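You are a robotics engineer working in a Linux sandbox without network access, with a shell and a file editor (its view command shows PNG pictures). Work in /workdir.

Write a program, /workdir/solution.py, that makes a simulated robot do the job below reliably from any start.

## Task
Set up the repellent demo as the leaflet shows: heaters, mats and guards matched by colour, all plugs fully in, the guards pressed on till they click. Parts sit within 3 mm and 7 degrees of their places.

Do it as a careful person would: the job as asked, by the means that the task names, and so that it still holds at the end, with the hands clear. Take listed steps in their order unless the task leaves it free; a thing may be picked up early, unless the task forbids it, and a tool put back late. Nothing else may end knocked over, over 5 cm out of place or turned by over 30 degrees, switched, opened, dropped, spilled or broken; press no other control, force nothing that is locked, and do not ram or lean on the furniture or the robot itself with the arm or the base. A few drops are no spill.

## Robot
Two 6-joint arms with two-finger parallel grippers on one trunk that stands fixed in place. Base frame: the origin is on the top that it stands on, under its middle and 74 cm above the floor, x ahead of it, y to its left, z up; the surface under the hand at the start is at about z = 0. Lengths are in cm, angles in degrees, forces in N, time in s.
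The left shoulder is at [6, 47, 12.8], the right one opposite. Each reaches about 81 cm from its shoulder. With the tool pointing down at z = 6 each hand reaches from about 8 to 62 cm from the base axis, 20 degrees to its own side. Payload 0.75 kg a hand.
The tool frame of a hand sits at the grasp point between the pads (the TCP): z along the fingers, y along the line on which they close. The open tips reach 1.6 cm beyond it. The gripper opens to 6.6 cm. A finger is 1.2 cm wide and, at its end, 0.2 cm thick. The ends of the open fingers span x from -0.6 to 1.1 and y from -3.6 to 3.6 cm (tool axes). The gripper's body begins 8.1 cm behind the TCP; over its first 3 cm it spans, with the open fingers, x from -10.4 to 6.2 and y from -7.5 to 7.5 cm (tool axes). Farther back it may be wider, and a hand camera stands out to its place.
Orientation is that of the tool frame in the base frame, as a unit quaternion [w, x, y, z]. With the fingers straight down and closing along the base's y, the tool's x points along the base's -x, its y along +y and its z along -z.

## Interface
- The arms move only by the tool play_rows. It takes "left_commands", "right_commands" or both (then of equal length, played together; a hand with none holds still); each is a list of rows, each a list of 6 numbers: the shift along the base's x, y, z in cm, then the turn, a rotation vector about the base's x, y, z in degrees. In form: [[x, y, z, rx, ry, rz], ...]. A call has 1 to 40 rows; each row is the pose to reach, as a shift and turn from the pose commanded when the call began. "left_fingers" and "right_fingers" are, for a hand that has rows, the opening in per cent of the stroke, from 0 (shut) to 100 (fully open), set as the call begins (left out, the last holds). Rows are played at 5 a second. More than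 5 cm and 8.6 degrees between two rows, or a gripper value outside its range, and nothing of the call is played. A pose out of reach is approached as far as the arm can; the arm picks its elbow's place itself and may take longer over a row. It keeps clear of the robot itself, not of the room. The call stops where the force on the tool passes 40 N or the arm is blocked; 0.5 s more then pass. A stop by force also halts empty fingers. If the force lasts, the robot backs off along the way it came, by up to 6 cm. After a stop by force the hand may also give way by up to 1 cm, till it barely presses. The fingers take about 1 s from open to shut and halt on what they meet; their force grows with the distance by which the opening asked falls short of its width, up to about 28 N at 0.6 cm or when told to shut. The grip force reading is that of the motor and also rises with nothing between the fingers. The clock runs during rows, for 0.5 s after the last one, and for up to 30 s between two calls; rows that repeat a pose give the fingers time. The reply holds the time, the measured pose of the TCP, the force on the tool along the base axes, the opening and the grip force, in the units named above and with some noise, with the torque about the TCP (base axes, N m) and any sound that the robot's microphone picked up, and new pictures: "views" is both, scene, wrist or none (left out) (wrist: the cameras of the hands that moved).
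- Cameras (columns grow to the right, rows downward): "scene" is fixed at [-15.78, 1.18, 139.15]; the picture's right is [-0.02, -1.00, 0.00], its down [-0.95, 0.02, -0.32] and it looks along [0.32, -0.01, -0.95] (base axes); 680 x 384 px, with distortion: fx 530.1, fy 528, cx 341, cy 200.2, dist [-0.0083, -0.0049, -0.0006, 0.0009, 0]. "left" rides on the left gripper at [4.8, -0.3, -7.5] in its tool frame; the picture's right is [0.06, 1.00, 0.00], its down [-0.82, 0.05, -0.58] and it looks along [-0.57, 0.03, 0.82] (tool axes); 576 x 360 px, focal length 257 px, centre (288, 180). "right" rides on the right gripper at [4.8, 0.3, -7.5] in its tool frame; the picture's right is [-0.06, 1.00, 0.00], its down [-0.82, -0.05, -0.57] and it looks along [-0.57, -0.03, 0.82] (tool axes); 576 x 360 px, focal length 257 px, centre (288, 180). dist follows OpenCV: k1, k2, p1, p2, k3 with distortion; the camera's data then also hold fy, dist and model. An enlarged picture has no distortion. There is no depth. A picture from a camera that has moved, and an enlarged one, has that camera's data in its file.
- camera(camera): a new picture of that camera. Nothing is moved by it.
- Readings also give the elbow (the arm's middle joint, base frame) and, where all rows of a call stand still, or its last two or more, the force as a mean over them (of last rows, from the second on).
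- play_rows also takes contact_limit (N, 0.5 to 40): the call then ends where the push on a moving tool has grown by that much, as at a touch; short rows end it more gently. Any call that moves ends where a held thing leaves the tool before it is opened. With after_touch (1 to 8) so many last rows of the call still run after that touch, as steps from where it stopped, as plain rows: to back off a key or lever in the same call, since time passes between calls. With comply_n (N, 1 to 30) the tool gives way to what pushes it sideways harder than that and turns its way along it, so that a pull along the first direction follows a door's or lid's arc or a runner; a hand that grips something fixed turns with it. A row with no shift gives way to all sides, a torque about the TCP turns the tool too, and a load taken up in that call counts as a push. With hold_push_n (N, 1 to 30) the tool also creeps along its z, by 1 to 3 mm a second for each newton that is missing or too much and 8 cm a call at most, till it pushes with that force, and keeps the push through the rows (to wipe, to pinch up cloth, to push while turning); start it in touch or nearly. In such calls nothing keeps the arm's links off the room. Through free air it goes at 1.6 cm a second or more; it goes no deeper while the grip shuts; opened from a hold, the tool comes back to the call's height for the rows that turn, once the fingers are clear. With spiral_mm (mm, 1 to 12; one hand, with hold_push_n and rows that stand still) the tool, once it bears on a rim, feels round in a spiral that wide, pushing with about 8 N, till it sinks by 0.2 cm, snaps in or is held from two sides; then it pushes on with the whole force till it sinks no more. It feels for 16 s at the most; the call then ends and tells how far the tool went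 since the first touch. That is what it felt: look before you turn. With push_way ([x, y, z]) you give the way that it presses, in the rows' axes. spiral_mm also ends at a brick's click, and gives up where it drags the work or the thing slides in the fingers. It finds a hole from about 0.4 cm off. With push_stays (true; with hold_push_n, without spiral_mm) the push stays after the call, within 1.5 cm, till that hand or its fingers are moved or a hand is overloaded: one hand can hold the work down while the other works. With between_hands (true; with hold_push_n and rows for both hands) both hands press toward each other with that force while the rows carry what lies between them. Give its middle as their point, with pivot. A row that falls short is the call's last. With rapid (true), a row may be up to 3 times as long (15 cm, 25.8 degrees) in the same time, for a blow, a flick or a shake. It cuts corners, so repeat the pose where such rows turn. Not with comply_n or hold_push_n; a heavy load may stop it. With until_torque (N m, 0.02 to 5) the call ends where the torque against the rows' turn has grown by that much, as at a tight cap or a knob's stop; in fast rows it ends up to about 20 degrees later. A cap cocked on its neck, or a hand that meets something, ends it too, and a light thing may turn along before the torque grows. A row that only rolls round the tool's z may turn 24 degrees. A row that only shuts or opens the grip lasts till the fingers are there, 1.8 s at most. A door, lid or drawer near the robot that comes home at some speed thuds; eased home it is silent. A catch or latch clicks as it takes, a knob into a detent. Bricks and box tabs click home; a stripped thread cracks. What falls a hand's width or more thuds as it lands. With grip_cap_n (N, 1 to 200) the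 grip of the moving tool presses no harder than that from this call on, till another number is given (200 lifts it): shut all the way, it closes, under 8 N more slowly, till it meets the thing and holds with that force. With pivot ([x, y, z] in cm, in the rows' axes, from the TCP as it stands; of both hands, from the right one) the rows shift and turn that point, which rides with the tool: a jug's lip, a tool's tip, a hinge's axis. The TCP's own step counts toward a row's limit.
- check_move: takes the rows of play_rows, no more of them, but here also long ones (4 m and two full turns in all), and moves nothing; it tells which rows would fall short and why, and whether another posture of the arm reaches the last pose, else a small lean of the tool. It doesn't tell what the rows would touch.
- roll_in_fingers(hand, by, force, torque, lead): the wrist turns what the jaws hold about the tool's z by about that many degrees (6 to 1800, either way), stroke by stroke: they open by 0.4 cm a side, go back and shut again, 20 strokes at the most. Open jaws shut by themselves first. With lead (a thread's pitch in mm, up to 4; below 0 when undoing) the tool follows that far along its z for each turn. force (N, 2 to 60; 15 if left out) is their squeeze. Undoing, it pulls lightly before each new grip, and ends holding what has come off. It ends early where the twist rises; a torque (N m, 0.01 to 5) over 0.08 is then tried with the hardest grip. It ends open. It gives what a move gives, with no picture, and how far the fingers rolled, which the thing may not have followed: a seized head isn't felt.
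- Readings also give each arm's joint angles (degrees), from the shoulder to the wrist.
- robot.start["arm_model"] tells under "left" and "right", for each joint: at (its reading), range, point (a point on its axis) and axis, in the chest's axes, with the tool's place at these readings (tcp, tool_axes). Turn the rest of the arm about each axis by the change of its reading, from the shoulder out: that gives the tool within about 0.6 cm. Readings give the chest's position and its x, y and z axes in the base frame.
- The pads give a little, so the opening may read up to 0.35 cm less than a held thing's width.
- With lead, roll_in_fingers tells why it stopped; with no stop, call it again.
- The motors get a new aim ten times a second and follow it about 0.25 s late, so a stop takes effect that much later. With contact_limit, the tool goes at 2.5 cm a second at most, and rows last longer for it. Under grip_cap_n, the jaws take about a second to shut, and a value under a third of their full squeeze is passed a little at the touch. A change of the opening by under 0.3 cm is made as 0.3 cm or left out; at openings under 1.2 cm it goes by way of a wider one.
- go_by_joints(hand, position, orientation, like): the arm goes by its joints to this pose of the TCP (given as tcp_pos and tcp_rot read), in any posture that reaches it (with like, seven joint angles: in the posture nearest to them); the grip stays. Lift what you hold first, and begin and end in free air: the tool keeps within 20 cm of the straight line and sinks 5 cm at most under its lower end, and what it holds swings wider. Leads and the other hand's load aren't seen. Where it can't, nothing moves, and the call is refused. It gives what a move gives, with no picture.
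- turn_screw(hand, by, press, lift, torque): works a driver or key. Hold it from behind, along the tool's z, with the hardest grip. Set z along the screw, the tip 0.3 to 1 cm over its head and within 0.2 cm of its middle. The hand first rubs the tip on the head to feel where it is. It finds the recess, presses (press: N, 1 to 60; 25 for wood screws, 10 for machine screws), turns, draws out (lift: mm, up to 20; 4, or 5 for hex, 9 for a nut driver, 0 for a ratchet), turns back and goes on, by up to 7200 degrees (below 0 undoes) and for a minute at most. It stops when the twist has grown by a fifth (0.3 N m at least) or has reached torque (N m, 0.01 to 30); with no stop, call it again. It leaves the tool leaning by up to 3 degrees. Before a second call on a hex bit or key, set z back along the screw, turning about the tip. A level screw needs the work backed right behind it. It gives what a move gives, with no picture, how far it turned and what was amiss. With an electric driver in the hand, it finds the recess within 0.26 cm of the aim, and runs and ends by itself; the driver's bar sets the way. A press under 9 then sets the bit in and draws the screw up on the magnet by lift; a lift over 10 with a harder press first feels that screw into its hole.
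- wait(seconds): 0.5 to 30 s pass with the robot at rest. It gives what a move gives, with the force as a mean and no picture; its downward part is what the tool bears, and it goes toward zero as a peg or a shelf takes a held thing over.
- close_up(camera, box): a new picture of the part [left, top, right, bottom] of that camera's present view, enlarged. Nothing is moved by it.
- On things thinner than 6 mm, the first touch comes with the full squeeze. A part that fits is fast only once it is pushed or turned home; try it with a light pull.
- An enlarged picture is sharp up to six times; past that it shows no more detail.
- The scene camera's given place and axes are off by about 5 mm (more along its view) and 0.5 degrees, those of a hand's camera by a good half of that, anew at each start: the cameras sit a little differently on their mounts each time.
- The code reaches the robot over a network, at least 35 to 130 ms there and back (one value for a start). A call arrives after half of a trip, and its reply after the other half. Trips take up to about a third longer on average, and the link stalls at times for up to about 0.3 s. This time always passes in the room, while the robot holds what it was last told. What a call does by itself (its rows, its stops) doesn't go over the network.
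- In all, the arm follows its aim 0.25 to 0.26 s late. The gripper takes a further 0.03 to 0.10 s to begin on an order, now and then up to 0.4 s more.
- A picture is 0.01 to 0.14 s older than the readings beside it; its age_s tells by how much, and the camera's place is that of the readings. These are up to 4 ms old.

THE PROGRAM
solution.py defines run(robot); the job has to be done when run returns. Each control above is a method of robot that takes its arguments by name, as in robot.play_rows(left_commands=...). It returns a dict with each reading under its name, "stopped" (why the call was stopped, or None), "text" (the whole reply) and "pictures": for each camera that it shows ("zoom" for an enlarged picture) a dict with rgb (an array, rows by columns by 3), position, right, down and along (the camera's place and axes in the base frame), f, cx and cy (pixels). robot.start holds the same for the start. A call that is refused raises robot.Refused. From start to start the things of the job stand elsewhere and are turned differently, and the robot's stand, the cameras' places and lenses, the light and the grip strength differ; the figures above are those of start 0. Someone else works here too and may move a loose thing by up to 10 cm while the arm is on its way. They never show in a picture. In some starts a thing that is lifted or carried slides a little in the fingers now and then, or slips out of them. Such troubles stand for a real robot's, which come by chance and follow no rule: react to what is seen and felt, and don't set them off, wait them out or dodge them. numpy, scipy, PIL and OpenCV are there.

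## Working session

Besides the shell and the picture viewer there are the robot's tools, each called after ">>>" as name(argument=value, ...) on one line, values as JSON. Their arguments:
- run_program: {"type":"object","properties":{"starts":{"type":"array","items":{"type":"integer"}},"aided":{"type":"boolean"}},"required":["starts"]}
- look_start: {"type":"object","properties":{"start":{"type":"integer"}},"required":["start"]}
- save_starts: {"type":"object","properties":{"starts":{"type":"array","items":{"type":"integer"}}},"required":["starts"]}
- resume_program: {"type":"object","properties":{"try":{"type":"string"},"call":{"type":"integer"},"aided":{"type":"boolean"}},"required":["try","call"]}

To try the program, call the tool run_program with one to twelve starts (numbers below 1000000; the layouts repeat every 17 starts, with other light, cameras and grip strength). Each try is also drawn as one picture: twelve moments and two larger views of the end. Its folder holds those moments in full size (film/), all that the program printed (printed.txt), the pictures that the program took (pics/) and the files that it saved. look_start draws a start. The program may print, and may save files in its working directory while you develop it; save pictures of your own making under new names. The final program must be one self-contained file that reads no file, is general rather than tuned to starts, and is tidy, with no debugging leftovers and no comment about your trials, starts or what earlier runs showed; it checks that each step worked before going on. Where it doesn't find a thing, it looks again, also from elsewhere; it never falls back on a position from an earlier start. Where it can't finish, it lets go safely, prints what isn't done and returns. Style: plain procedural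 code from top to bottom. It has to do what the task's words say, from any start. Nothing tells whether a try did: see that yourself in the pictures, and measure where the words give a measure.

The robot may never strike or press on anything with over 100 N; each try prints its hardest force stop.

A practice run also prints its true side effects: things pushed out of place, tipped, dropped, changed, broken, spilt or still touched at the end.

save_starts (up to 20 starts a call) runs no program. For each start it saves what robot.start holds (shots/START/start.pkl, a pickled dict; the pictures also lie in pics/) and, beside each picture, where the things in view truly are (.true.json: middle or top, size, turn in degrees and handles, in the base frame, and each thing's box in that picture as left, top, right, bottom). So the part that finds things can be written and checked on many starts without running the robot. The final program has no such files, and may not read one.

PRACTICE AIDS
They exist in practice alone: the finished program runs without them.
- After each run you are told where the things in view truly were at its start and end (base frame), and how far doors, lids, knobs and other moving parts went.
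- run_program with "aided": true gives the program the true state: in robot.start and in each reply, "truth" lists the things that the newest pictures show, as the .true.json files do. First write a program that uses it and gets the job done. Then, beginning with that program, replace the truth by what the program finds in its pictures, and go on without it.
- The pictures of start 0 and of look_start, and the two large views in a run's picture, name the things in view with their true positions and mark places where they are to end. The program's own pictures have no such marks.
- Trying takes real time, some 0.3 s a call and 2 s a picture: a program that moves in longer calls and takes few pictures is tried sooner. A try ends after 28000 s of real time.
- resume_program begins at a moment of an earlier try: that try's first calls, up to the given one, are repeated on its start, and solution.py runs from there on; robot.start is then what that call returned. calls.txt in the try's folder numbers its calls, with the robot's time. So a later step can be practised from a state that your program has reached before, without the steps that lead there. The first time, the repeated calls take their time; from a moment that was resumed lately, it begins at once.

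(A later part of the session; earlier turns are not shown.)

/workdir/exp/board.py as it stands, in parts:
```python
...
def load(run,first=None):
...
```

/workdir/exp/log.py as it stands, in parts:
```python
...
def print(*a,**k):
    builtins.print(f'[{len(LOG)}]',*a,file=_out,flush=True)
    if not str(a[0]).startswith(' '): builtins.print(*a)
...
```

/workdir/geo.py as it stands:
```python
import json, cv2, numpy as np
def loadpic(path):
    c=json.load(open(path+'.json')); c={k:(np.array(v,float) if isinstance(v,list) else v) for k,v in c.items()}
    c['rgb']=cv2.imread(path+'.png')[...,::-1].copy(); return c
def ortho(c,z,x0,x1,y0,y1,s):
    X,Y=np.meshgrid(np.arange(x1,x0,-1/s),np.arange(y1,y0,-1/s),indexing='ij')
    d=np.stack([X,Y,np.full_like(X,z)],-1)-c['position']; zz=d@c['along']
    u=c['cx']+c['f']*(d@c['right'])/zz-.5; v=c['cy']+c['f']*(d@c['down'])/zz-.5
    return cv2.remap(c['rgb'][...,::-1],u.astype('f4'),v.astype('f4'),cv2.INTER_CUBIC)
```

```bash
cd /workdir && cut -c1-170 runs/016_start26/trace.txt | head -260
```

```text
[86] {'board': [27.0, -5.3, 0.0], 'leaflet': [52.2, -0.8, 0.1], 'mat holder': [34.7, -39.2, -0.0], 'plug holder': [20.5, 21.3, -0.2], 'card': [38.3, -38.5, -0.2], 'lemon 
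[93] cover right width 0.8 tilt 15 final True 1.7 call 93
[98]    confirm 48 0.97 [-0.06  0.16 -0.01  0.28  1.11 -0.11]
[101]    confirm 49 0.98 [ 0.02  0.   -0.02  0.14  0.18 -0.02]
[116]    at grasp [-0.09 -0.15 -0.15 -0.24  0.22  0.25] [1.8 2.5 2.7]
[117]    closed 0.7 [-0.12 -0.13 -0.12 -0.16  0.33  0.1 ] [-1.5 -2.2  3.6]
[120]    lifted 0.7 [ 0.8  3.4 -3.2]
[127]     host 50 0.86 112 [ 0.07  0.06 -0.04 -0.08 -0.06  0.22]
[127]     host 51 0.67 249 [ 0.58  0.23 -0.29  0.04 -0.06  0.45]
[127]     held 0.64 133 slid [-0.    0.06 -0.49 -0.71  0.17 -0.25] off [-0.21 -0.16  3.71 -3.86  2.34 -0.29]
[132]      lower [-0.06  0.09 -2.53  0.1   0.23  0.14] [ 5.3  9.5 -0.4] 0.0
[133]      lower [-0.01  0.04 -2.53  0.1   0.21 -0.02] [ 4.6  9.  -0.3] 0.04
[134]      lower [ 0.06 -0.1  -2.5  -0.16  0.28 -0.12] [ 3.3  5.3 -0.6] 0.09
[135]      lower [ 0.1  -0.09 -2.5  -0.14  0.13 -0.02] [ 0.9  3.7 -1.5] 0.14
[136]      lower [ 0.03 -0.06 -2.51 -0.14  0.13 -0.02] [3.  8.  0.3] 0.2
[137]      lower [-0.   -0.06 -2.5  -0.23  0.19 -0.11] [2.4 4.8 0.1] 0.28
[138]      lower [-0.1  -0.06 -2.44 -0.32  0.27 -0.12] [2.6 8.1 0. ] 0.29
[139]      lower [-0.09 -0.05 -2.44 -0.32  0.27 -0.12] [1.9 3.7 0.1] 0.33
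[140]      lower [-0.08 -0.04 -2.44 -0.39  0.18 -0.11] [ 2.3  4.8 -0.4] 0.43
[144]     host 52 0.86 123 [ 0.06  0.07 -0.03 -0.1  -0.05  0.19]
[144]     host 53 0.67 242 [ 0.59  0.2  -0.27  0.07 -0.09  0.43]
[144]     held 0.61 125 slid [-0.02 -0.01  0.   -0.15 -0.16  0.26] off [ 0.05 -0.03  2.43  0.27 -0.36  0.39]
[145]      lower [ 0.08 -0.03 -2.42 -0.25  0.04 -0.28] [ 0.4  0.6 -0.5] 0.08
[146]      lower [ 0.06 -0.01 -2.43 -0.26  0.08 -0.03] [-0.8 -1.2 -0.9] 0.2
[147]      lower [ 0.04 -0.   -2.42 -0.26  0.08 -0.03] [0.2 1.6 0.3] 0.28
[148]      lower [ 0.04 -0.   -2.4  -0.26  0.08 -0.04] [0.6 3.  1.2] 0.35
[149]      lower [-0.   -0.05 -2.38 -0.5   0.15 -0.05] [0.8 2.9 1.2] 0.42
[153]     host 54 0.88 121 [ 0.07  0.05 -0.02 -0.14 -0.05  0.15]
[153]     host 55 0.66 239 [ 0.6   0.2  -0.27  0.06 -0.09  0.44]
[153]     held 0.6 125 slid [ 0.03 -0.01  0.04 -0.21  0.07 -0.08] off [ 0.03 -0.05  2.29  0.24  0.    0.01]
[157]     host 56 0.87 119 [ 0.06  0.05 -0.02 -0.16 -0.04  0.2 ]
[157]     host 57 0.67 240 [ 0.61  0.19 -0.26  0.07 -0.1   0.43]
[157]     held 0.59 123 slid [-0.01 -0.01 -0.03  0.3   0.01 -0.08] off [ 0.03 -0.09  2.25  0.47  0.08 -0.13]
[168] lemon heater left width 5.2 tilt 0 final True 0.9 call 168
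[172]    confirm 60 0.85 [-0.01  0.21  0.   -0.34  0.04 -0.06]
[175]    confirm 61 0.8 [ 0.    0.01  0.02 -0.04 -0.03  0.16]
[179]    at grasp [ 0.05 -0.04 -0.02 -0.02  0.11  0.29] [-0.6 -1.6  4.1]
[180]    closed 5.1 [ 0.14 -0.07  0.03 -0.04 -0.2   0.28] [-1.5 -0.3 10.5]
[183]    lifted 5.1 [-1.  -0.3 -6.3]
[189]     host 62 0.91 135 [-0.05  0.25 -0.04 -0.26 -0.02  0.2 ]
[189]     host 63 0.72 149 [ 0.02 -0.08 -0.16 -0.43  0.19  0.45]
[189]     held 0.69 142 slid [-0.08  0.01  0.07  0.34 -2.03 -0.58] off [-0.04 -0.21  2.21  1.22 -1.23 -0.63]
[196]      lower [-0.    0.2  -2.64  0.51 -0.06 -0.17] [ 4.8 -8.9 -0.7] 0.15
[197]      lower [ 0.04  0.07 -2.57  0.35 -0.06 -0.25] [  4.6 -10.6  -0.4] 0.08
[198]      lower [ 0.01  0.1  -2.54  0.43  0.03 -0.17] [ 4.5 -9.1 -0.2] 0.14
[199]      lower [-0.09  0.03 -2.54  0.28  0.19 -0.16] [ 4.  -7.1 -1. ] 0.18
[200]      lower [-0.09  0.01 -2.55  0.28  0.19 -0.16] [ 3.4 -7.8 -0.5] 0.29
[201]      lower [-0.05 -0.06 -2.51  0.2   0.27 -0.16] [ 3.5 -5.7 -1.5] 0.33
[202]      lower [-0.04 -0.08 -2.51  0.19  0.11 -0.16] [ 4.1 -6.3 -1. ] 0.43
[206]     host 64 0.92 163 [-0.07  0.27 -0.07 -0.27  0.01  0.19]
[206]     host 65 0.73 152 [ 0.01 -0.08 -0.16 -0.41  0.21  0.46]
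[206]     held 0.68 145 slid [ 0.02 -0.02 -0.05 -0.19 -0.18  0.1 ] off [ 0.04  0.06  2.48 -0.38 -0.32  0.28]
[207]      lower [ 0.01 -0.06 -2.48  0.38  0.32  0.05] [ 1.3 -3.5 -1. ] 0.1
[208]      lower [ 0.09  0.01 -2.49  0.46  0.24 -0.04] [-0.6  0.6 -1. ] 0.21
[209]      lower [ 0.09  0.02 -2.5   0.46  0.24 -0.04] [-1.5  1.9  0.1] 0.33
[210]      lower [ 0.08 -0.03 -2.51  0.29  0.08 -0.03] [-4.1  5.5 -1.9] 0.44
[214]     host 66 0.91 156 [-0.05  0.26 -0.03 -0.24 -0.06  0.23]
[214]     host 67 0.71 149 [ 0.01 -0.1  -0.15 -0.42  0.2   0.46]
[214]     held 0.63 132 slid [-0.04  0.05  0.05  0.15  0.45 -0.16] off [-0.11  0.06  2.56 -0.33  0.44 -0.16]
[218]     host 68 0.92 155 [-0.05  0.26 -0.03 -0.22 -0.04  0.23]
[218]     host 69 0.71 149 [ 0.01 -0.1  -0.16 -0.43  0.2   0.47]
[218]     held 0.61 126 slid [-0.    0.02  0.01  0.27  0.34 -0.2 ] off [-0.11  0.07  2.59 -0.07  0.76 -0.36]
[229] lemon mat right width 0.3 tilt 15 final True 1.9 call 229
[233]    confirm 72 0.94 [-0.06  0.11  0.21  0.38  0.07 -1.47]
[236]    confirm 73 0.97 [ 0.02 -0.01  0.01 -0.08  0.01  1.08]
[248]    at grasp [-0.12  0.04 -0.16  0.14  0.61  0.46] [ 4.6 -6.2 14.1]
[249]    closed 0.19 [-0.06  0.01 -0.16 -0.01  0.46  0.19] [ 3.4 -5.3 17.3]
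[252]    lifted 0.19 [ 0.7 -0.5 -5.4]
[259]     host 74 0.89 88 [-0.12  0.02  0.1   0.16 -0.    0.37]
[259]     host 75 0.73 114 [ 0.06 -0.2  -0.22  0.18  0.13 -0.12]
[259]     held 0.75 119 slid [ 0.09  0.01  0.12  1.63 -0.13  3.51] off [ 0.33 -0.01  2.07 -0.1  -0.41  3.  ]
[263]      lower [-0.04 -0.07 -2.29  0.11 -0.07 -0.34] [ 4.1 10.5  1.9] 0.0
[264]      lower [-0.07 -0.1  -2.26 -0.05  0.09 -0.33] [3.8 9.3 2.9] 0.06
[265]      lower [-0.03  0.01 -2.    0.2  -0.   -0.27] [ 4.3 11.5  2.3] 0.0
[269]     host 76 0.95 96 [-0.13  0.02  0.12 -0.02  0.03  0.39]
[269]     host 77 0.73 114 [ 0.04 -0.19 -0.24  0.17  0.15 -0.16]
[269]     held 0.73 121 slid [ 0.03  0.03 -0.   -0.49  0.07  1.94] off [ 0.06 -0.01  1.98 -0.51  0.03  2.2 ]
[270]      lower [-0.09 -0.01 -1.77  0.49 -0.14 -1.08] [ 4.8 10.3  1.8] 0.0
[271]      lower [-0.06 -0.04 -1.61  0.56  0.23 -0.71] [ 6.3 11.8  1.4] 0.0
[272]      lower [-0.01  0.03 -1.45  0.22  0.19 -0.34] [ 5.1 12.5  2.6] 0.0
[273]      lower [-0.03  0.01 -1.4   0.22  0.19 -0.35] [ 5.3 13.1  3.6] 0.02
[274]      lower [-0.04  0.01 -1.4  -0.1   0.34 -0.19] [ 7.2 12.4  3.7] 0.13
[275]      lower [-0.06  0.   -1.4  -0.12  0.32  0.06] [3.6 4.5 0.3] 0.23
[276]      lower [-0.05  0.01 -1.41 -0.12  0.3   0.22] [4.  6.1 0.9] 0.34
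[277]      lower [-0.05  0.01 -1.41 -0.12  0.3   0.22] [4.7 8.7 1.8] 0.44
[281]     host 78 0.89 89 [-0.14  0.03  0.15  0.42 -0.03 -1.26]
[281]     host 79 0.65 94 [ 0.09 -0.21 -0.24  0.26 -0.02 -0.93]
[281]     held 0.69 92 slid [ 0.01 -0.02 -0.02 -0.11 -0.29  1.18] off [ 0.06 -0.05  1.38 -0.42 -0.52  2.6 ]
[285]     host 80 0.89 88 [-0.15  0.02  0.16  0.52 -0.03 -1.21]
[285]     host 81 0.64 92 [ 0.07 -0.22 -0.23  0.28 -0.03 -0.85]
[285]     held 0.69 92 slid [ 0.01 -0.02 -0.02  0.02 -0.11 -0.02] off [ 0.06 -0.05  1.36 -0.33 -0.47  2.56]
[295] lemon guard right width 3.6 tilt 50 final True 6.6 call 295
[299]    confirm 84 0.94 [ 0.08 -0.05  0.06 -0.32  0.17  0.12]
[302]    confirm 85 0.87 [ 0.04  0.06 -0.02 -0.05 -0.09  0.06]
[307]    at grasp [ 0.01  0.03 -0.    0.04 -0.12  0.44] [2.  0.2 5.8]
[308]    closed 3.54 [ 0.08  0.02  0.01  0.07 -0.1   0.19] [ 0.3 -0.5  6.9]
[311]    lifted 3.54 [ 0.3  1.  -6.2]
[317]     host 86 0.76 73 [-0.09  0.07 -0.05 -0.09  0.   -1.  ]
[317]     host 87 0.66 93 [ 0.13  0.2  -0.14  0.11  0.07 -0.35]
[317]     held 0.7 193 slid [-0.04 -0.02 -0.15  0.32  0.19  0.44] off [-0.14  0.    2.23 -1.48  0.4   2.2 ]
[321]      lower [-0.01 -0.04 -3.64 -0.21  0.09 -0.01] [-1.   2.   1.6] 0.1
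[322]      lower [ 0.02  0.05 -3.59 -0.1   0.    0.3 ] [ -0.9 -10.7  -1. ] 0.13
[323]      lower [ 0.04  0.07 -3.6  -0.1  -0.15  0.31] [-0.6 -3.4  1. ] 0.25
[324]      lower [ 0.01 -0.03 -3.6  -0.2  -0.    0.25] [-0.3  1.6  2. ] 0.34
[325]      lower [-0.01 -0.09 -3.56 -0.36 -0.01  0.05] [ 0.3 -2.5  0.9] 0.39
[326]      lower [-0.   -0.05 -3.32 -0.41  0.    0.13] [0.  3.2 1.5] 0.12
[327]      lower [ 0.01  0.03 -3.05 -0.2   0.01  0.22] [0.5 3.7 1.4] 0.0
[328]      lower [ 0.    0.03 -2.83 -0.05  0.   -0.11] [1.3 4.8 2. ] 0.0
[329]      lower [ 0.    0.03 -2.81 -0.    0.   -0.21] [ 0.  -4.1  1.4] 0.07
[330]      lower [-0.01 -0.03 -2.8  -0.15  0.   -0.16] [-0.5 -0.2  2.5] 0.15
[331]      lower [-0.01 -0.03 -2.79 -0.16  0.11 -0.16] [-0.2 -2.8  1.4] 0.24
[332]      lower [ 0.    0.01 -2.51  0.16  0.01 -0.02] [ -1.1 -11.6  -1.3] 0.0
[333]      lower [ 0.03 -0.01 -2.49  0.05 -0.14 -0.06] [-0.8 -7.9 -0.2] 0.07
[334]      lower [ 0.04 -0.07 -2.44 -0.05 -0.14 -0.11] [-0.6  3.4  2.4] 0.09
[335]      lower [ 0.04 -0.07 -2.41  0.05 -0.14 -0.06] [0.2 2.1 2.7] 0.14
[336]      lower [ 0.03  0.03 -2.09  0.   -0.13  0.02] [0.  3.9 2.2] 0.0
[337]      lower [ 0.03 -0.   -2.01  0.05  0.02 -0.09] [-0.1  3.9  1.8] 0.0
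[338]      lower [ 0.02 -0.06 -1.99 -0.21  0.02 -0.09] [-0.3  2.9  2.3] 0.07
[339]      lower [ 0.02  0.03 -1.73 -0.1   0.03 -0.06] [0.2 3.3 3. ] 0.0
[340]      lower [-0.02 -0.01 -1.69 -0.15  0.02 -0.22] [0.3 2.6 2.8] 0.05
[341]      lower [-0.03 -0.01 -1.58 -0.46  0.04  0.14] [ 0.6 -1.2  1.6] 0.0
[342]      lower [-0.03  0.   -1.54 -0.46  0.04  0.14] [ 0.1 -5.5  0.8] 0.04
[343]      lower [-0.03  0.03 -1.49 -0.35  0.04  0.18] [-0.7 -2.2  1.2] 0.07
[344]      lower [-0.02  0.03 -1.47 -0.4   0.05  0.29] [ 0.1 -1.1  2.2] 0.14
[345]      lower [-0.02  0.08 -1.17  0.26  0.04 -0.04] [-1.  -8.8 -0.5] 0.0
[349]     host 88 0.71 66 [-0.12  0.08 -0.02 -0.08  0.   -0.57]
[349]     host 89 0.57 77 [ 0.11  0.18 -0.14  0.03 -0.09 -0.53]
[349]     held 0.72 198 slid [-0.01  0.01 -0.01  0.08  0.24  0.28] off [ 0.03 -0.05  1.11 -0.18  0.2  -0.11]
[350]      lower [ 0.04  0.02 -1.12  0.18 -0.2   0.11] [ 0.5 -6.5  1. ] 0.12
[351]      lower [ 0.05  0.01 -0.98  0.23 -0.2   0.  ] [ 0.2 -3.4  1.2] 0.01
[352]      lower [ 0.05  0.04 -0.78  0.23 -0.31 -0.  ] [-0.3  3.3  2.2] 0.0
[353]      lower [ 0.05 -0.01 -0.63  0.13 -0.2  -0.07] [0.  1.2 2.1] 0.0
[354]      lower [ 0.04 -0.04 -0.6   0.02 -0.2  -0.12] [0.  0.7 2.4] 0.05
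[355]      lower [ 0.02  0.01 -0.41  0.13 -0.2  -0.08] [0.  1.7 2.8] 0.0
[356]      lower [ 0.05  0.04 -0.27  0.13 -0.3  -0.08] [-0.9  0.8  1.7] 0.0
[357]      lower [-0.08  0.   -0.26  0.17  0.17 -0.2 ] [-0.8  0.6  2.8] 0.08
[358]      lower [-0.   -0.02 -0.2   0.16  0.43 -0.22] [-0.6  1.7  5.2] 0.1
[359]      lower [-0.01 -0.05 -0.18  0.1   0.68 -0.38] [-1.7  4.5  8.1] 0.16
[360]      lower [-0.   -0.05 -0.18  0.05  0.58 -0.28] [-1.6  3.3  8.6] 0.26
[361]      lower [-0.01 -0.06 -0.17 -0.05  0.69 -0.33] [-1.5  4.2  8.6] 0.35
[362]      lower [-0.01 -0.06 -0.17 -0.05  0.69 -0.33] [-2.6  6.2 10.4] 0.45
[366]     host 90 0.78 40 [-0.15  0.09 -0.06 -0.02 -0.02 -0.57]
[366]     host 91 0.48 34 [ 0.06  0.1  -0.21 -0.04 -0.05 -0.01]
[366]     held 0.69 194 slid [-0.   -0.01  0.   -0.31 -0.19 -0.25] off [ 0.03  0.04  0.2  -0.27 -0.85 -0.02]
[367]      push 6.0 [-0.01 -0.07 -0.16 -0.06  0.79 -0.34] [-1.5  2.   7.7] []
[368]      push 11.0 [-0.   -0.09 -0.15 -0.16  0.79 -0.39] [ 0.3  1.4 11.3] []
[369]      push 16.0 [ 0.09 -0.13 -0.12 -0.16  0.57 -0.64] [-0.1 -2.5 14.3] []
[370]      push 21.0 [ 0.07 -0.02 -0.05 -0.65  0.07 -0.11] [ 3.8  9.7 18. ] []
[371]      push 26.0 [ 0.05  0.02  0.06 -0.84 -0.55 -0.2 ] [ 4.6  8.7 22.1] []
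[372]      push 26.0 [ 0.05  0.01  0.07 -0.94 -0.6  -0.26] [ 1.1  1.  25.6] []
[373]      push 30 [ 0.04 -0.    0.08 -1.08 -1.07 -0.19] [-0.4 -9.8 23.9] []
[381]     host 92 0.89 35 [-0.12  0.03 -0.14  0.01 -0.   -0.55]
[381]     host 93 0.49 32 [ 0.06  0.11 -0.27 -0.03 -0.03 -0.01]
[381]     held 0.67 181 slid [ 0.   -0.02 -0.02 -0.41  0.63  0.02] off [-0.02  0.    0.05 -0.13  0.63 -0.51]
[397] card right width 0.3 tilt 5 final True 0.5 call 397
[401]    confirm 98 0.86 [ 0.05 -0.01  0.09  0.01  0.26  0.45]
[404]    confirm 99 0.87 [-0.   -0.    0.01  0.   -0.01 -0.18]
[412]    at grasp [ 0.03 -0.06  0.03 -0.13 -0.13 -0.09] [ 0.2 -0.2  3.2]
[413]    closed 0.19 [-0.05 -0.05  0.08 -0.09  0.13 -0.08] [1.  0.6 7.4]
[416]    lifted 0.19 [ 0.3 -0.3 -4.7]
[422]     host 100 0.77 157 [ 0.01  0.03 -0.05 -0.17 -0.14  0.1 ]
[422]     host 101 0.46 160 [ 0.17  0.28 -0.09 -0.15  0.02  0.48]
[422]     held 0.62 121 slid [ 0.39 -0.14 -0.29  0.78 -1.05  0.12] off [ 0.39 -0.44  2.06 -0.36 -0.83  0.36]
[427]      lower [-0.05  0.05 -2.65  0.14 -0.08  0.14] [-2.3 -1.   0.1] 0.08
[428]      lower [-0.06 -0.02 -2.56  0.06  0.    0.3 ] [1.6 2.9 3.1] 0.05
[429]      lower [-0.05 -0.06 -2.37 -0.02 -0.08  0.12] [2.6 3.2 3.4] 0.0
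[430]      lower [-0.    0.05 -2.18  0.22 -0.15 -0.05] [3.1 3.9 2.3] 0.0
[434]     host 102 0.86 194 [ 0.01  0.03 -0.06 -0.18 -0.16  0.09]
[434]     host 103 0.47 158 [ 0.16  0.28 -0.11 -0.11  0.08  0.53]
[434]     held 0.63 124 slid [ 0.19  0.14 -0.33  0.23 -0.62 -0.06] off [ 0.14  0.03  1.8  -0.06 -0.37  0.01]
[435]      lower [-0.12 -0.08 -1.6  -0.11  0.37 -0.02] [3.5 4.8 1.6] 0.0
[436]      lower [-0.1  -0.07 -1.56 -0.11  0.37  0.13] [6.2 7.3 6.9] 0.0
[437]      lower [-0.09 -0.1  -1.54 -0.27  0.36  0.13] [4.8 7.9 7.2] 0.02
[438]      lower [-0.03  0.03 -1.46 -0.19  0.44  0.12] [5.9 7.4 7.6] 0.0
[439]      lower [ 0.21  0.11 -1.46 -0.1   0.04 -0.3 ] [-3.6 -5.  -2.7] 0.1
[440]      lower [ 0.19  0.06 -1.56 -0.18 -0.04 -0.37] [-6.3 -8.1 -3.4] 0.3
[441]      lower [ 0.07  0.06 -1.63 -0.25 -0.13 -0.05] [-6.2 -8.5 -2.3] 0.44
[445]     host 104 0.75 157 [ 0.01  0.04 -0.04 -0.24 -0.13  0.11]
[445]     host 105 0.44 125 [ 0.19  0.27 -0.14 -0.13  0.09  0.51]
[445]     held 0.62 115 slid [-0.02  0.11 -0.03 -0.37 -0.24  0.02] off [-0.02  0.06  1.65 -0.06 -0.14  0.03]
[449]     host 106 0.77 158 [ 0.01  0.03 -0.03 -0.23 -0.15  0.09]
[449]     host 107 0.43 125 [ 0.18  0.26 -0.14 -0.17  0.08  0.5 ]
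[449]     held 0.58 102 slid [ 0.02 -0.02  0.04 -0.05 -0.05 -0.01] off [ 0.02  0.1   1.68  0.04 -0.16  0.05]
```

```bash
cd /workdir && ls runs/016_start26; cat runs/016_start26/printed.txt | cut -c1-400; cat runs/016_start19/printed.txt | cut -c1-600; grep -v " lower \| host " runs/016_start19/trace.txt | cut -c1-170 | tail -70
```

```text
calls.txt
dbg.pkl
film
film.png
log.pkl
pics
printed.txt
solution.py
trace.txt
views.pkl
{'board': [27.0, -5.3, 0.0], 'leaflet': [52.2, -0.8, 0.1], 'mat holder': [34.7, -39.2, -0.0], 'plug holder': [20.5, 21.3, -0.2], 'card': [38.3, -38.5, -0.2], 'lemon guard': [5.1, -30.8, 0.8], 'lemon heater': [12.0, 20.1, 2.4], 'lemon mat': [33.6, -45.2, 1.4], 'iris heater': [41.4, 23.0, 1.8], 'iris guard': [23.8, -37.7, 0.9], 'iris mat': [31.0, -34.6, 1.4], 'rose guard': [19.9, -26.7, 0.9], 'rose 
cover right width 0.8 tilt 15 final True 1.7 call 93
lemon heater left width 5.2 tilt 0 final True 0.9 call 168
lemon mat right width 0.3 tilt 15 final True 1.9 call 229
lemon guard right width 3.6 tilt 50 final True 6.6 call 295
card right width 0.3 tilt 5 final True 0.5 call 397
{'board': [32.1, -15.2, 0.0], 'leaflet': [46.6, -10.7, 0.4], 'mat holder': [40.5, -46.3, 0.1], 'plug holder': [31.8, 14.4, -0.0], 'card': [44.1, -48.0, 0.5], 'lemon guard': [26.4, -37.9, 0.3], 'lemon heater': [12.5, 3.7, 2.1], 'lemon mat': [35.9, -50.3, 1.6], 'iris guard': [25.8, -60.1, 1.1], 'iris heater': [54.6, 23.0, 2.0], 'iris mat': [40.2, -40.2, 1.6], 'rose guard': [9.9, -29.6, 1.2], 'rose heater': [37.0, 28.5, 2.0], 'rose mat': [38.1, -45.2, 1.6], 'cover': [26.3, -10.1, 2.4]}
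cover right width 0.8 tilt 0 final True 1.0 call 90
lemon heater left width 5.2 tilt 105 final False 7.0 call 188
lemon heater right width 5.2 tilt 30 final True 2.9 call 227
lemon mat right width 0.3 tilt 35 final True 3.4 call 316
lemon guard right width 3.6 tilt 5 final True 1.1 call 370
TROUBLE there is no way to take the card
[83] {'board': [32.1, -15.2, 0.0], 'leaflet': [46.6, -10.7, 0.4], 'mat holder': [40.5, -46.3, 0.1], 'plug holder': [31.8, 14.4, -0.0], 'card': [44.1, -48.0, 0.5], 'lemon 
[90] cover right width 0.8 tilt 0 final True 1.0 call 90
[94]    confirm 46 0.95 [ 0.28  0.04 -0.03  0.53  0.84  0.03]
[97]    confirm 47 0.87 [-0.01  0.02  0.01  0.04  0.2  -0.  ]
[110]    at grasp [ 0.11  0.1   0.02  0.09  0.02 -0.12] [-3.3 -5.8 -0.9]
[111]    closed 0.66 [ 0.08  0.01 -0.03 -0.02  0.05 -0.23] [-2.1 -3.3  0. ]
[114]    lifted 0.66 [-0.1 -0.3 -4.9]
[121]     held 0.72 144 slid [ 0.07  0.04  0.11 -1.63 -2.71 -0.58] off [ 0.15  0.07  3.57 -2.36 -3.86 -0.58]
[133]     held 0.8 162 slid [-0.04  0.02 -0.11  1.49  2.52  0.32] off [-0.15 -0.05  2.    1.41  2.69  0.21]
[162]     held 0.87 119 slid [-0.01  0.06  0.13  2.91  1.06  0.14] off [-0.    0.06  0.11  3.09  0.56  0.1 ]
[163]      push 6.0 [-0.06 -0.   -0.01 -0.16  0.53  0.17] [-3.3 -3.9  8.5] []
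[164]      push 11.0 [-0.06 -0.    0.   -0.16  0.52  0.01] [ 3.7  3.2 15.7] []
[165]      push 16.0 [-0.06 -0.    0.   -0.16  0.52  0.01] [ 0.9  1.9 16.3] []
[166]      push 21.0 [-0.06 -0.    0.01 -0.16  0.52  0.01] [-2.9 -0.7 17.3] []
[167]      push 26.0 [-0.06 -0.    0.01 -0.16  0.52  0.01] [-0.6 -0.3 21.2] []
[168]      push 30 [-0.06 -0.    0.02 -0.16  0.52  0.01] [ 2.   2.  28.4] []
[176]     held 0.87 121 slid [-0.01 -0.01  0.02  0.17 -0.04  0.17] off [-0.01  0.06  0.11  3.34  0.61  0.27]
[188] lemon heater left width 5.2 tilt 105 final False 7.0 call 188
[192]    confirm 58 0.87 [ 0.06  0.17 -0.06  0.47 -0.3   0.16]
[195]    confirm 59 0.89 [ 0.01  0.04 -0.02 -0.79  0.56 -0.2 ]
[198]    at grasp [ 0.01 -0.05 -0.03  0.02 -0.11 -0.04] [0.6 0.8 2.8]
[199]    closed 5.11 [ 0.04  0.04 -0.03  0.34 -0.17 -0.05] [ 0.9 -0.9  7.8]
[202]    lifted 5.11 [ 0.2  0.5 -4.3]
[227] lemon heater right width 5.2 tilt 30 final True 2.9 call 227
[233]    confirm 62 0.87 [-0.27 -0.06 -0.06  0.81 -0.16  0.59]
[236]    confirm 63 0.85 [ 0.08 -0.05  0.05  0.75 -0.38 -1.84]
[244]    at grasp [-0.01 -0.    0.03  0.24 -0.07 -0.  ] [  0.7 -11.7   3.4]
[245]    closed 5.11 [-0.02 -0.05  0.04  0.42 -0.07 -0.06] [  0.4 -10.3   3.3]
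[248]    lifted 5.11 [-0.3 12.  -4.9]
[255]     held 0.9 191 slid [-0.05  0.04  0.01  1.44 -0.86 -0.02] off [-0.38 -0.36  4.35 -2.55 -0.32 -1.31]
[268]     held 0.86 186 slid [ 0.02 -0.    0.02 -0.29  0.4  -0.03] off [-0.01 -0.03  2.02 -0.21  0.29 -0.08]
[291]     held 0.79 161 slid [ 0.02 -0.07 -0.04 -1.03 -0.08  0.14] off [ 0.   -0.03  0.13 -0.46  0.04  0.06]
[292]      push 6.0 [ 0.01 -0.06 -0.14 -0.4  -0.08  0.06] [-3.3 -4.6  6.6] []
[293]      push 11.0 [ 0.02 -0.04 -0.13 -0.24 -0.08  0.06] [-2.  -2.3 11.4] []
[294]      push 16.0 [ 0.05 -0.01 -0.13 -0.14 -0.14 -0.04] [ 0.7  1.9 13.5] []
[295]      push 21.0 [ 0.04 -0.01 -0.13 -0.14  0.06 -0.16] [ 2.1  4.5 16.2] []
[296]      push 26.0 [-0.   -0.02 -0.03 -0.14  0.17  0.03] [ 7.9 10.9 21.6] []
[297]      push 26.0 [-0.01 -0.03 -0.02 -0.14  0.21 -0.12] [-0.3  3.8 21. ] []
[298]      push 30 [-0.01 -0.01 -0.02  0.01  0.21 -0.12] [ 0.5  1.6 28. ] []
[306]     held 0.81 165 slid [-0.06  0.03 -0.02  0.14  0.35  0.05] off [-0.03 -0.05 -0.   -0.76  0.28  0.25]
[316] lemon mat right width 0.3 tilt 35 final True 3.4 call 316
[320]    confirm 74 0.9 [ 0.02  0.17 -0.02  0.06  0.12  0.38]
[323]    confirm 75 0.98 [-0.02  0.01 -0.15  0.52  0.36  0.26]
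[327]    at grasp [-0.01  0.03  0.03  0.11 -0.05  0.12] [ 0.9 -0.9  2.9]
[328]    closed 0.2 [-0.01 -0.05  0.1   0.11 -0.04  0.12] [ 0.9 -0.7  4.7]
[331]    lifted 0.2 [-0.1  1.1 -5.4]
[337]     held 0.81 83 slid [ 0.01 -0.18  0.48  0.78 -0.14  1.28] off [-0.18 -0.77  2.33 -0.39  0.38  1.77]
[349]     held 0.83 91 slid [-0.04  0.08 -0.04 -0.45  0.23  0.08] off [-0.25 -0.03  2.19 -0.77  0.61  0.06]
[356]     held 0.82 91 slid [-0.01  0.02 -0.02  0.65  0.09  0.34] off [ 0.11  0.19  2.43  1.   -0.07  0.58]
[360]     held 0.82 93 slid [-0.01  0.03  0.   -0.36  0.17 -0.14] off [0.08 0.17 2.43 0.47 0.13 0.35]
[370] lemon guard right width 3.6 tilt 5 final True 1.1 call 370
[374]    confirm 86 0.7 [-0.16 -0.13  0.05  0.18  0.09  0.05]
[377]    confirm 87 0.89 [ 0.04 -0.01  0.01  0.1  -0.02 -0.04]
[381]    at grasp [-0.03 -0.02 -0.07  0.06  0.    0.2 ] [ 1.5 -0.8  3.7]
[382]    closed 3.47 [ 0.06  0.01 -0.02  0.17  0.01  0.19] [-0.5  0.  10.9]
[385]    lifted 3.47 [-0.5  0.7 -5.1]
[392]     held 0.86 239 slid [-0.02  0.14 -0.14 -0.69 -0.5   0.08] off [-0.01 -0.19  2.79 -2.57  1.09 -0.04]
[411]     held 0.92 246 slid [ 0.02 -0.01  0.01  0.49  0.12 -0.19] off [-0.01 -0.04  3.24  0.78 -0.31 -0.37]
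[418]     held 0.88 234 slid [-0.01  0.03  0.    0.19 -0.18 -0.26] off [-0.02  0.14  3.64  1.04 -0.65 -0.39]
[422]     held 0.82 221 slid [ 0.    0.01 -0.   -0.11 -0.36 -0.06] off [-0.01  0.17  3.63  0.98 -1.   -0.44]
[432] TROUBLE there is no way to take the card
```

```bash
cd /workdir && python3 -c "
import json
j=json.load(open('shots/2/pics/000_scene.true.json'))
for t in (j['things'] if isinstance(j,dict) else j): print(t)
" | cut -c1-330; tail -5 runs/016_start26/calls.txt; cat > tmp/t.py <<'E'
from dev import *
L=pickle.load(open('runs/016_start26/log.pkl','rb'))
for i,(n,kw,r) in enumerate(L):
    if 'ound' in r['text'].replace('round','').replace('found','') or 'click' in r['text'] or 'thud' in r['text']: print(i,n,r['text'][-300:].replace('\n',' | '))
print(L[370][2]['text'])
L=pickle.load(open('runs/016_start19/log.pkl','rb'))
for i,(n,kw,r) in enumerate(L):
    if 'ound' in r['text'].replace('round','').replace('found','') or 'click' in r['text'] or 'thud' in r['text']: print(i,n,r['text'][-300:].replace('\n',' | '))
E
./py tmp/t.py
```

```text
{'name': 'lemon repellent mat', 'centre': [35.8, -50.2, 3.3], 'size': [2.2, 0.3, 3.5], 'yaw': -113.0, 'tilt': 0, 'foot_top_z': [1.5, 5.0], 'box': [478, 292, 488, 301]}
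{'name': 'iris repellent mat', 'centre': [40.0, -40.1, 3.3], 'size': [2.2, 0.3, 3.5], 'yaw': -113.0, 'tilt': 0, 'foot_top_z': [1.5, 5.0], 'box': [449, 256, 458, 266]}
{'name': 'rose repellent mat', 'centre': [37.9, -45.2, 3.3], 'size': [2.2, 0.3, 3.5], 'yaw': -113.0, 'tilt': 0, 'foot_top_z': [1.5, 5.0], 'box': [464, 274, 472, 283]}
{'name': 'scent card', 'centre': [43.7, -47.6, 6.7], 'size': [16.0, 0.3, 12.5], 'yaw': -113.0, 'tilt': 0, 'foot_top_z': [0.4, 12.9], 'box': [464, 229, 523, 291]}
{'name': 'lemon heater', 'centre': [11.8, 2.7, 2.2], 'size': [4.4, 5.2, 5.8], 'yaw': 71.0, 'tilt': 90, 'foot_top_z': [0.0, 4.4], 'box': [243, 256, 269, 281]}
{'name': 'lemon guard', 'centre': [26.4, -38.0, 1.5], 'size': [3.6, 1.8, 2.9], 'yaw': -87.0, 'tilt': 0, 'foot_top_z': [0.0, 2.9]}
{'name': 'iris heater', 'centre': [53.2, 21.5, 2.2], 'size': [4.4, 5.2, 5.8], 'yaw': -131.0, 'tilt': 90, 'foot_top_z': [0.0, 4.4]}
{'name': 'iris guard', 'centre': [26.7, -59.0, 0.9], 'size': [3.6, 1.8, 2.9], 'yaw': -44.0, 'tilt': 90, 'foot_top_z': [0.0, 1.8], 'box': [487, 342, 508, 358]}
{'name': 'rose heater', 'centre': [37.8, 27.8, 2.2], 'size': [4.4, 5.2, 5.8], 'yaw': 142.0, 'tilt': 90, 'foot_top_z': [0.0, 4.4], 'box': [229, 138, 250, 160]}
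{'name': 'rose guard', 'centre': [9.6, -31.0, 0.9], 'size': [3.6, 1.8, 2.9], 'yaw': -9.0, 'tilt': 90, 'foot_top_z': [0.0, 1.8], 'box': [353, 338, 372, 358]}
{'name': 'socket cover', 'centre': [26.2, -9.9, 2.6], 'size': [3.6, 3.2, 3.5], 'yaw': -28.0, 'tilt': 0, 'foot_top_z': [0.8, 4.3], 'box': [317, 238, 335, 255]}
{'name': 'plug holder', 'centre': [32.0, 15.0, 1.2], 'size': [14.0, 15.0, 2.4], 'yaw': -90.0, 'tilt': 0, 'foot_top_z': [0.0, 2.4], 'box': [227, 154, 299, 221]}
{'name': 'leaflet', 'centre': [56.1, -10.1, 13.3], 'size': [42.0, 19.3, 26.5], 'yaw': -87.0, 'tilt': 0, 'foot_top_z': [0.0, 26.5], 'box': [305, 64, 485, 225]}
{'name': 'mat holder', 'centre': [40.5, -46.2, 1.3], 'size': [18.0, 10.0, 2.6], 'yaw': -113.0, 'tilt': 0, 'foot_top_z': [0.0, 2.6], 'box': [436, 236, 514, 316]}
448 709.4 s wait
449 709.5 s close_up
450 711.4 s play_rows
451 713.0 s play_rows
452 719.0 s play_rows
t: 601.5
left_tcp_pos: [32.11, 18.06, 14.43]
left_tcp_rot: [0.214, 0.789, 0.466, -0.338]
left_ft_force: [-1.0, -0.3, 1.5]
left_wrist_torque: [0.0, 0.01, 0.0]
left_gripper_width: 6.4
left_gripper_force: 0.1
left_joint angles: [25.9, 7.4, 0.0, 109.9, 50.1, 72.6, -113.3]
left_elbow: [14.8, 42.69, 41.81]
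right_tcp_pos: [26.26, 6.65, 10.07]
right_tcp_rot: [0.404, -0.011, 0.914, -0.007]
right_ft_force: [4.6, 8.7, 22.1]
right_wrist_torque: [-0.4, -0.37, -0.11]
right_gripper_width: 3.54
right_gripper_force: 28.7
right_joint angles: [84.2, 43.1, 0.0, 60.6, -49.1, 76.7, 94.9]
right_elbow: [8.51, -22.3, 30.6]
right joints allow a turn about the tool's z of: [80.0, -270.0]
chest position: [0.01, -0.0, 12.8]
chest axes: [[1.0, 0.0, 0.0002], [0.0, 1.0, 0.0], [-0.0002, 0.0, 1.0]]
heard: snap
```

View /workdir/runs/016_start26/film.png

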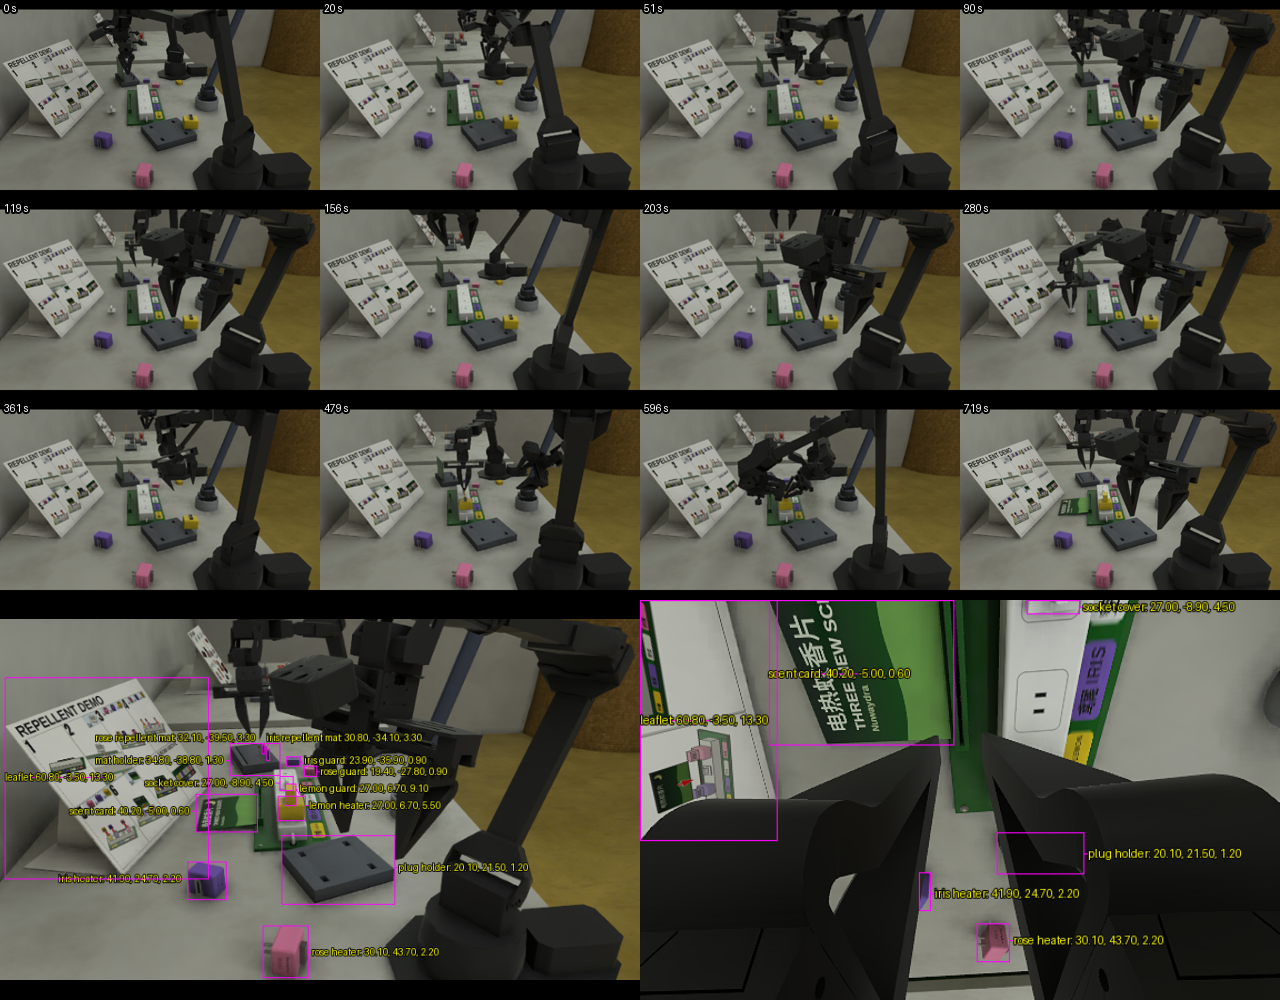

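```bash
cd /workdir && cat > tmp/t.py <<'E'
from dev import *
for s in (26,19):
  L=pickle.load(open(f'runs/016_start{s}/log.pkl','rb'))
  for i,(n,kw,r) in enumerate(L):
    for l in r['text'].split('\n'):
        if 'heard' in l: print(s,i+1,n,l, r.get('heard'))
print(L[200][2].keys())
E
./py tmp/t.py; grep -n "\[1[34][0-9]\]\|\[15[0-9]\]\|\[2[6-9][0-9]\]" runs/016_start19/trace.txt | grep lower | cut -c1-120 | head -70
```

```text
26 370 play_rows heard: snap snap
26 371 play_rows heard: snap snap
19 157 play_rows heard: snap snap
19 296 play_rows heard: snap snap
dict_keys(['stopped', 'text', 't', 'left_tcp_pos', 'left_tcp_rot', 'left_ft_force', 'left_wrist_torque', 'left_gripper_width', 'left_gripper_force', 'left_joint angles', 'left_elbow', 'right_tcp_pos', 'right_tcp_rot', 'right_ft_force', 'right_wrist_torque', 'right_gripper_width', 'right_gripper_force', 'right_joint angles', 'right_elbow', "left joints allow a turn about the tool's z of", 'chest position', 'chest axes', 'truth'])
19:[134]      lower [ 0.06 -0.04 -1.97 -1.09 -1.88 -0.28] [-0.8 -1.9  1.2] 0.0
20:[135]      lower [-0.03 -0.04 -1.95 -0.85 -1.47 -0.2 ] [-0.4 -0.8  2.6] 0.08
21:[136]      lower [-0.08  0.05 -1.8  -0.37 -0.99 -0.21] [2.  1.5 1.9] 0.0
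22:[137]      lower [-0.05  0.04 -1.76 -0.05 -0.67 -0.22] [0.5 0.8 2.3] 0.03
23:[138]      lower [ 0.04  0.02 -1.45 -0.05 -0.18 -0.16] [3.1 1.6 2.9] 0.0
24:[139]      lower [-0.   -0.02 -1.41 -0.13  0.06 -0.24] [1.7 1.6 2.3] 0.04
25:[140]      lower [-0.03 -0.03 -1.38 -0.13  0.06 -0.25] [1.5 0.1 3.6] 0.1
26:[141]      lower [-0.06 -0.01 -1.23 -0.22  0.14  0.23] [3.4 1.7 2.8] 0.0
27:[142]      lower [-0.05 -0.01 -1.13 -0.38  0.3   0.22] [2.3 1.  4.1] 0.0
28:[143]      lower [-0.04  0.01 -1.08 -0.22  0.3   0.06] [ 1.5 -0.8  3.3] 0.03
29:[144]      lower [-0.03  0.03 -0.92 -0.06  0.13  0.06] [ 1.5 -0.6  2.3] 0.0
30:[145]      lower [-0.03  0.02 -0.87 -0.06  0.13  0.05] [ 1.  -0.9  2.7] 0.02
31:[146]      lower [-0.04  0.   -0.76 -0.06  0.13 -0.11] [ 0.2 -0.3  4. ] 0.0
32:[147]      lower [-0.04 -0.02 -0.66 -0.07  0.29 -0.12] [2.6 0.8 3.4] 0.0
33:[148]      lower [-0.05 -0.03 -0.59 -0.15  0.37 -0.12] [ 2.5 -1.   4.1] 0.01
34:[149]      lower [-0.06 -0.01 -0.52  0.01  0.37 -0.13] [1.5 0.2 3.9] 0.0
35:[150]      lower [-0.04 -0.02 -0.34 -0.23  0.29  0.19] [3.1 1.4 3.6] 0.0
36:[151]      lower [-0.04 -0.02 -0.19 -0.16  0.21  0.35] [3.3 0.3 2.8] 0.0
37:[152]      lower [-0.04 -0.02 -0.13 -0.16  0.2   0.34] [2.6 0.4 5.6] 0.01
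38:[153]      lower [-0.05 -0.01 -0.11 -0.23  0.12 -0.14] [ 3.1  0.5 11.1] 0.08
39:[154]      lower [-0.05 -0.01 -0.1  -0.23  0.12 -0.14] [ 3.2 -0.8 14. ] 0.16
40:[155]      lower [-0.05 -0.01 -0.09 -0.24  0.28  0.01] [ 1.2 -1.5 14. ] 0.25
41:[156]      lower [-0.06 -0.01 -0.1  -0.07  0.44  0.01] [ 0.9 -2.  15.6] 0.35
42:[157]      lower [-0.06  0.02 -0.01 -0.08  0.44  0.01] [ 3.9 -0.7 15.5] 0.32
43:[158]      lower [-0.05  0.01 -0.   -0.16  0.36  0.17] [ 3.9 -1.1 21.2] 0.42
81:[260]      lower [-0.03  0.01 -2.5   0.13 -0.16  0.03] [0.6 1.7 3. ] 0.0
82:[261]      lower [-0.01  0.11 -2.34  0.21 -0.28  0.16] [1.5 1.6 2.3] 0.0
83:[262]      lower [-0.04  0.01 -2.24 -0.1   0.07  0.08] [1.4 0.1 2.8] 0.0
84:[263]      lower [-0.04  0.   -2.22 -0.1   0.07  0.08] [2.5 0.8 2.8] 0.07
85:[264]      lower [-0.04 -0.03 -2.12 -0.13  0.09 -0.  ] [1.5 1.8 3.6] 0.02
89:[269]      lower [ 0.04 -0.01 -1.86  0.36 -0.29  0.08] [-0.1  0.4  3.1] 0.0
90:[270]      lower [ 0.04 -0.09 -1.67  0.2  -0.25 -0.09] [0.5 0.4 3.7] 0.0
91:[271]      lower [-0.06  0.01 -1.42  0.21  0.02  0.13] [1.9 2.7 3.3] 0.0
92:[272]      lower [-0.04  0.01 -1.37  0.2  -0.02  0.29] [2.5 2.4 3.9] 0.03
93:[273]      lower [ 0.01 -0.01 -1.32  0.03 -0.    0.21] [1.3 0.8 4.2] 0.05
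94:[274]      lower [ 0.05 -0.01 -1.12 -0.47 -0.1  -0.08] [ 0.1 -0.8  2.2] 0.0
95:[275]      lower [ 0.04  0.01 -1.01 -0.23 -0.07  0.09] [-0.8 -1.6  1.5] 0.0
96:[276]      lower [ 0.06  0.02 -0.81 -0.14 -0.13 -0.01] [-1.9 -1.2  1.2] 0.0
97:[277]      lower [ 0.01 -0.02 -0.7  -0.04  0.17 -0.19] [-0.3 -2.8  3.6] 0.0
98:[278]      lower [ 0.02 -0.01 -0.62 -0.04  0.16 -0.2 ] [-0.9 -2.2  4.6] 0.0
99:[279]      lower [ 0.03 -0.01 -0.5  -0.14  0.18  0.05] [-1.2 -1.6  6.4] 0.0
100:[280]      lower [ 0.03 -0.01 -0.47 -0.14  0.18  0.05] [-1.7 -1.1  4.8] 0.06
101:[281]      lower [ 0.01 -0.03 -0.39 -0.14  0.18  0.05] [-0.7 -2.4  4.2] 0.03
102:[282]      lower [ 0.01 -0.03 -0.2  -0.16  0.19 -0.03] [-1.6 -2.2  5.1] 0.0
103:[283]      lower [ 0.01 -0.02 -0.16 -0.14  0.13  0.2 ] [-3.3 -3.2  2.7] 0.04
104:[284]      lower [ 0.01 -0.02 -0.16 -0.14  0.17  0.04] [-5.2 -5.5  3.7] 0.14
105:[285]      lower [ 0.01 -0.02 -0.16 -0.07  0.09  0.02] [-5.5 -4.5  4.7] 0.24
106:[286]      lower [ 0.02 -0.04 -0.15 -0.32 -0.    0.08] [-8.  -8.9  7.1] 0.33
107:[287]      lower [ 0.01 -0.04 -0.15 -0.32 -0.    0.08] [-5.4 -5.2  8.7] 0.43
```

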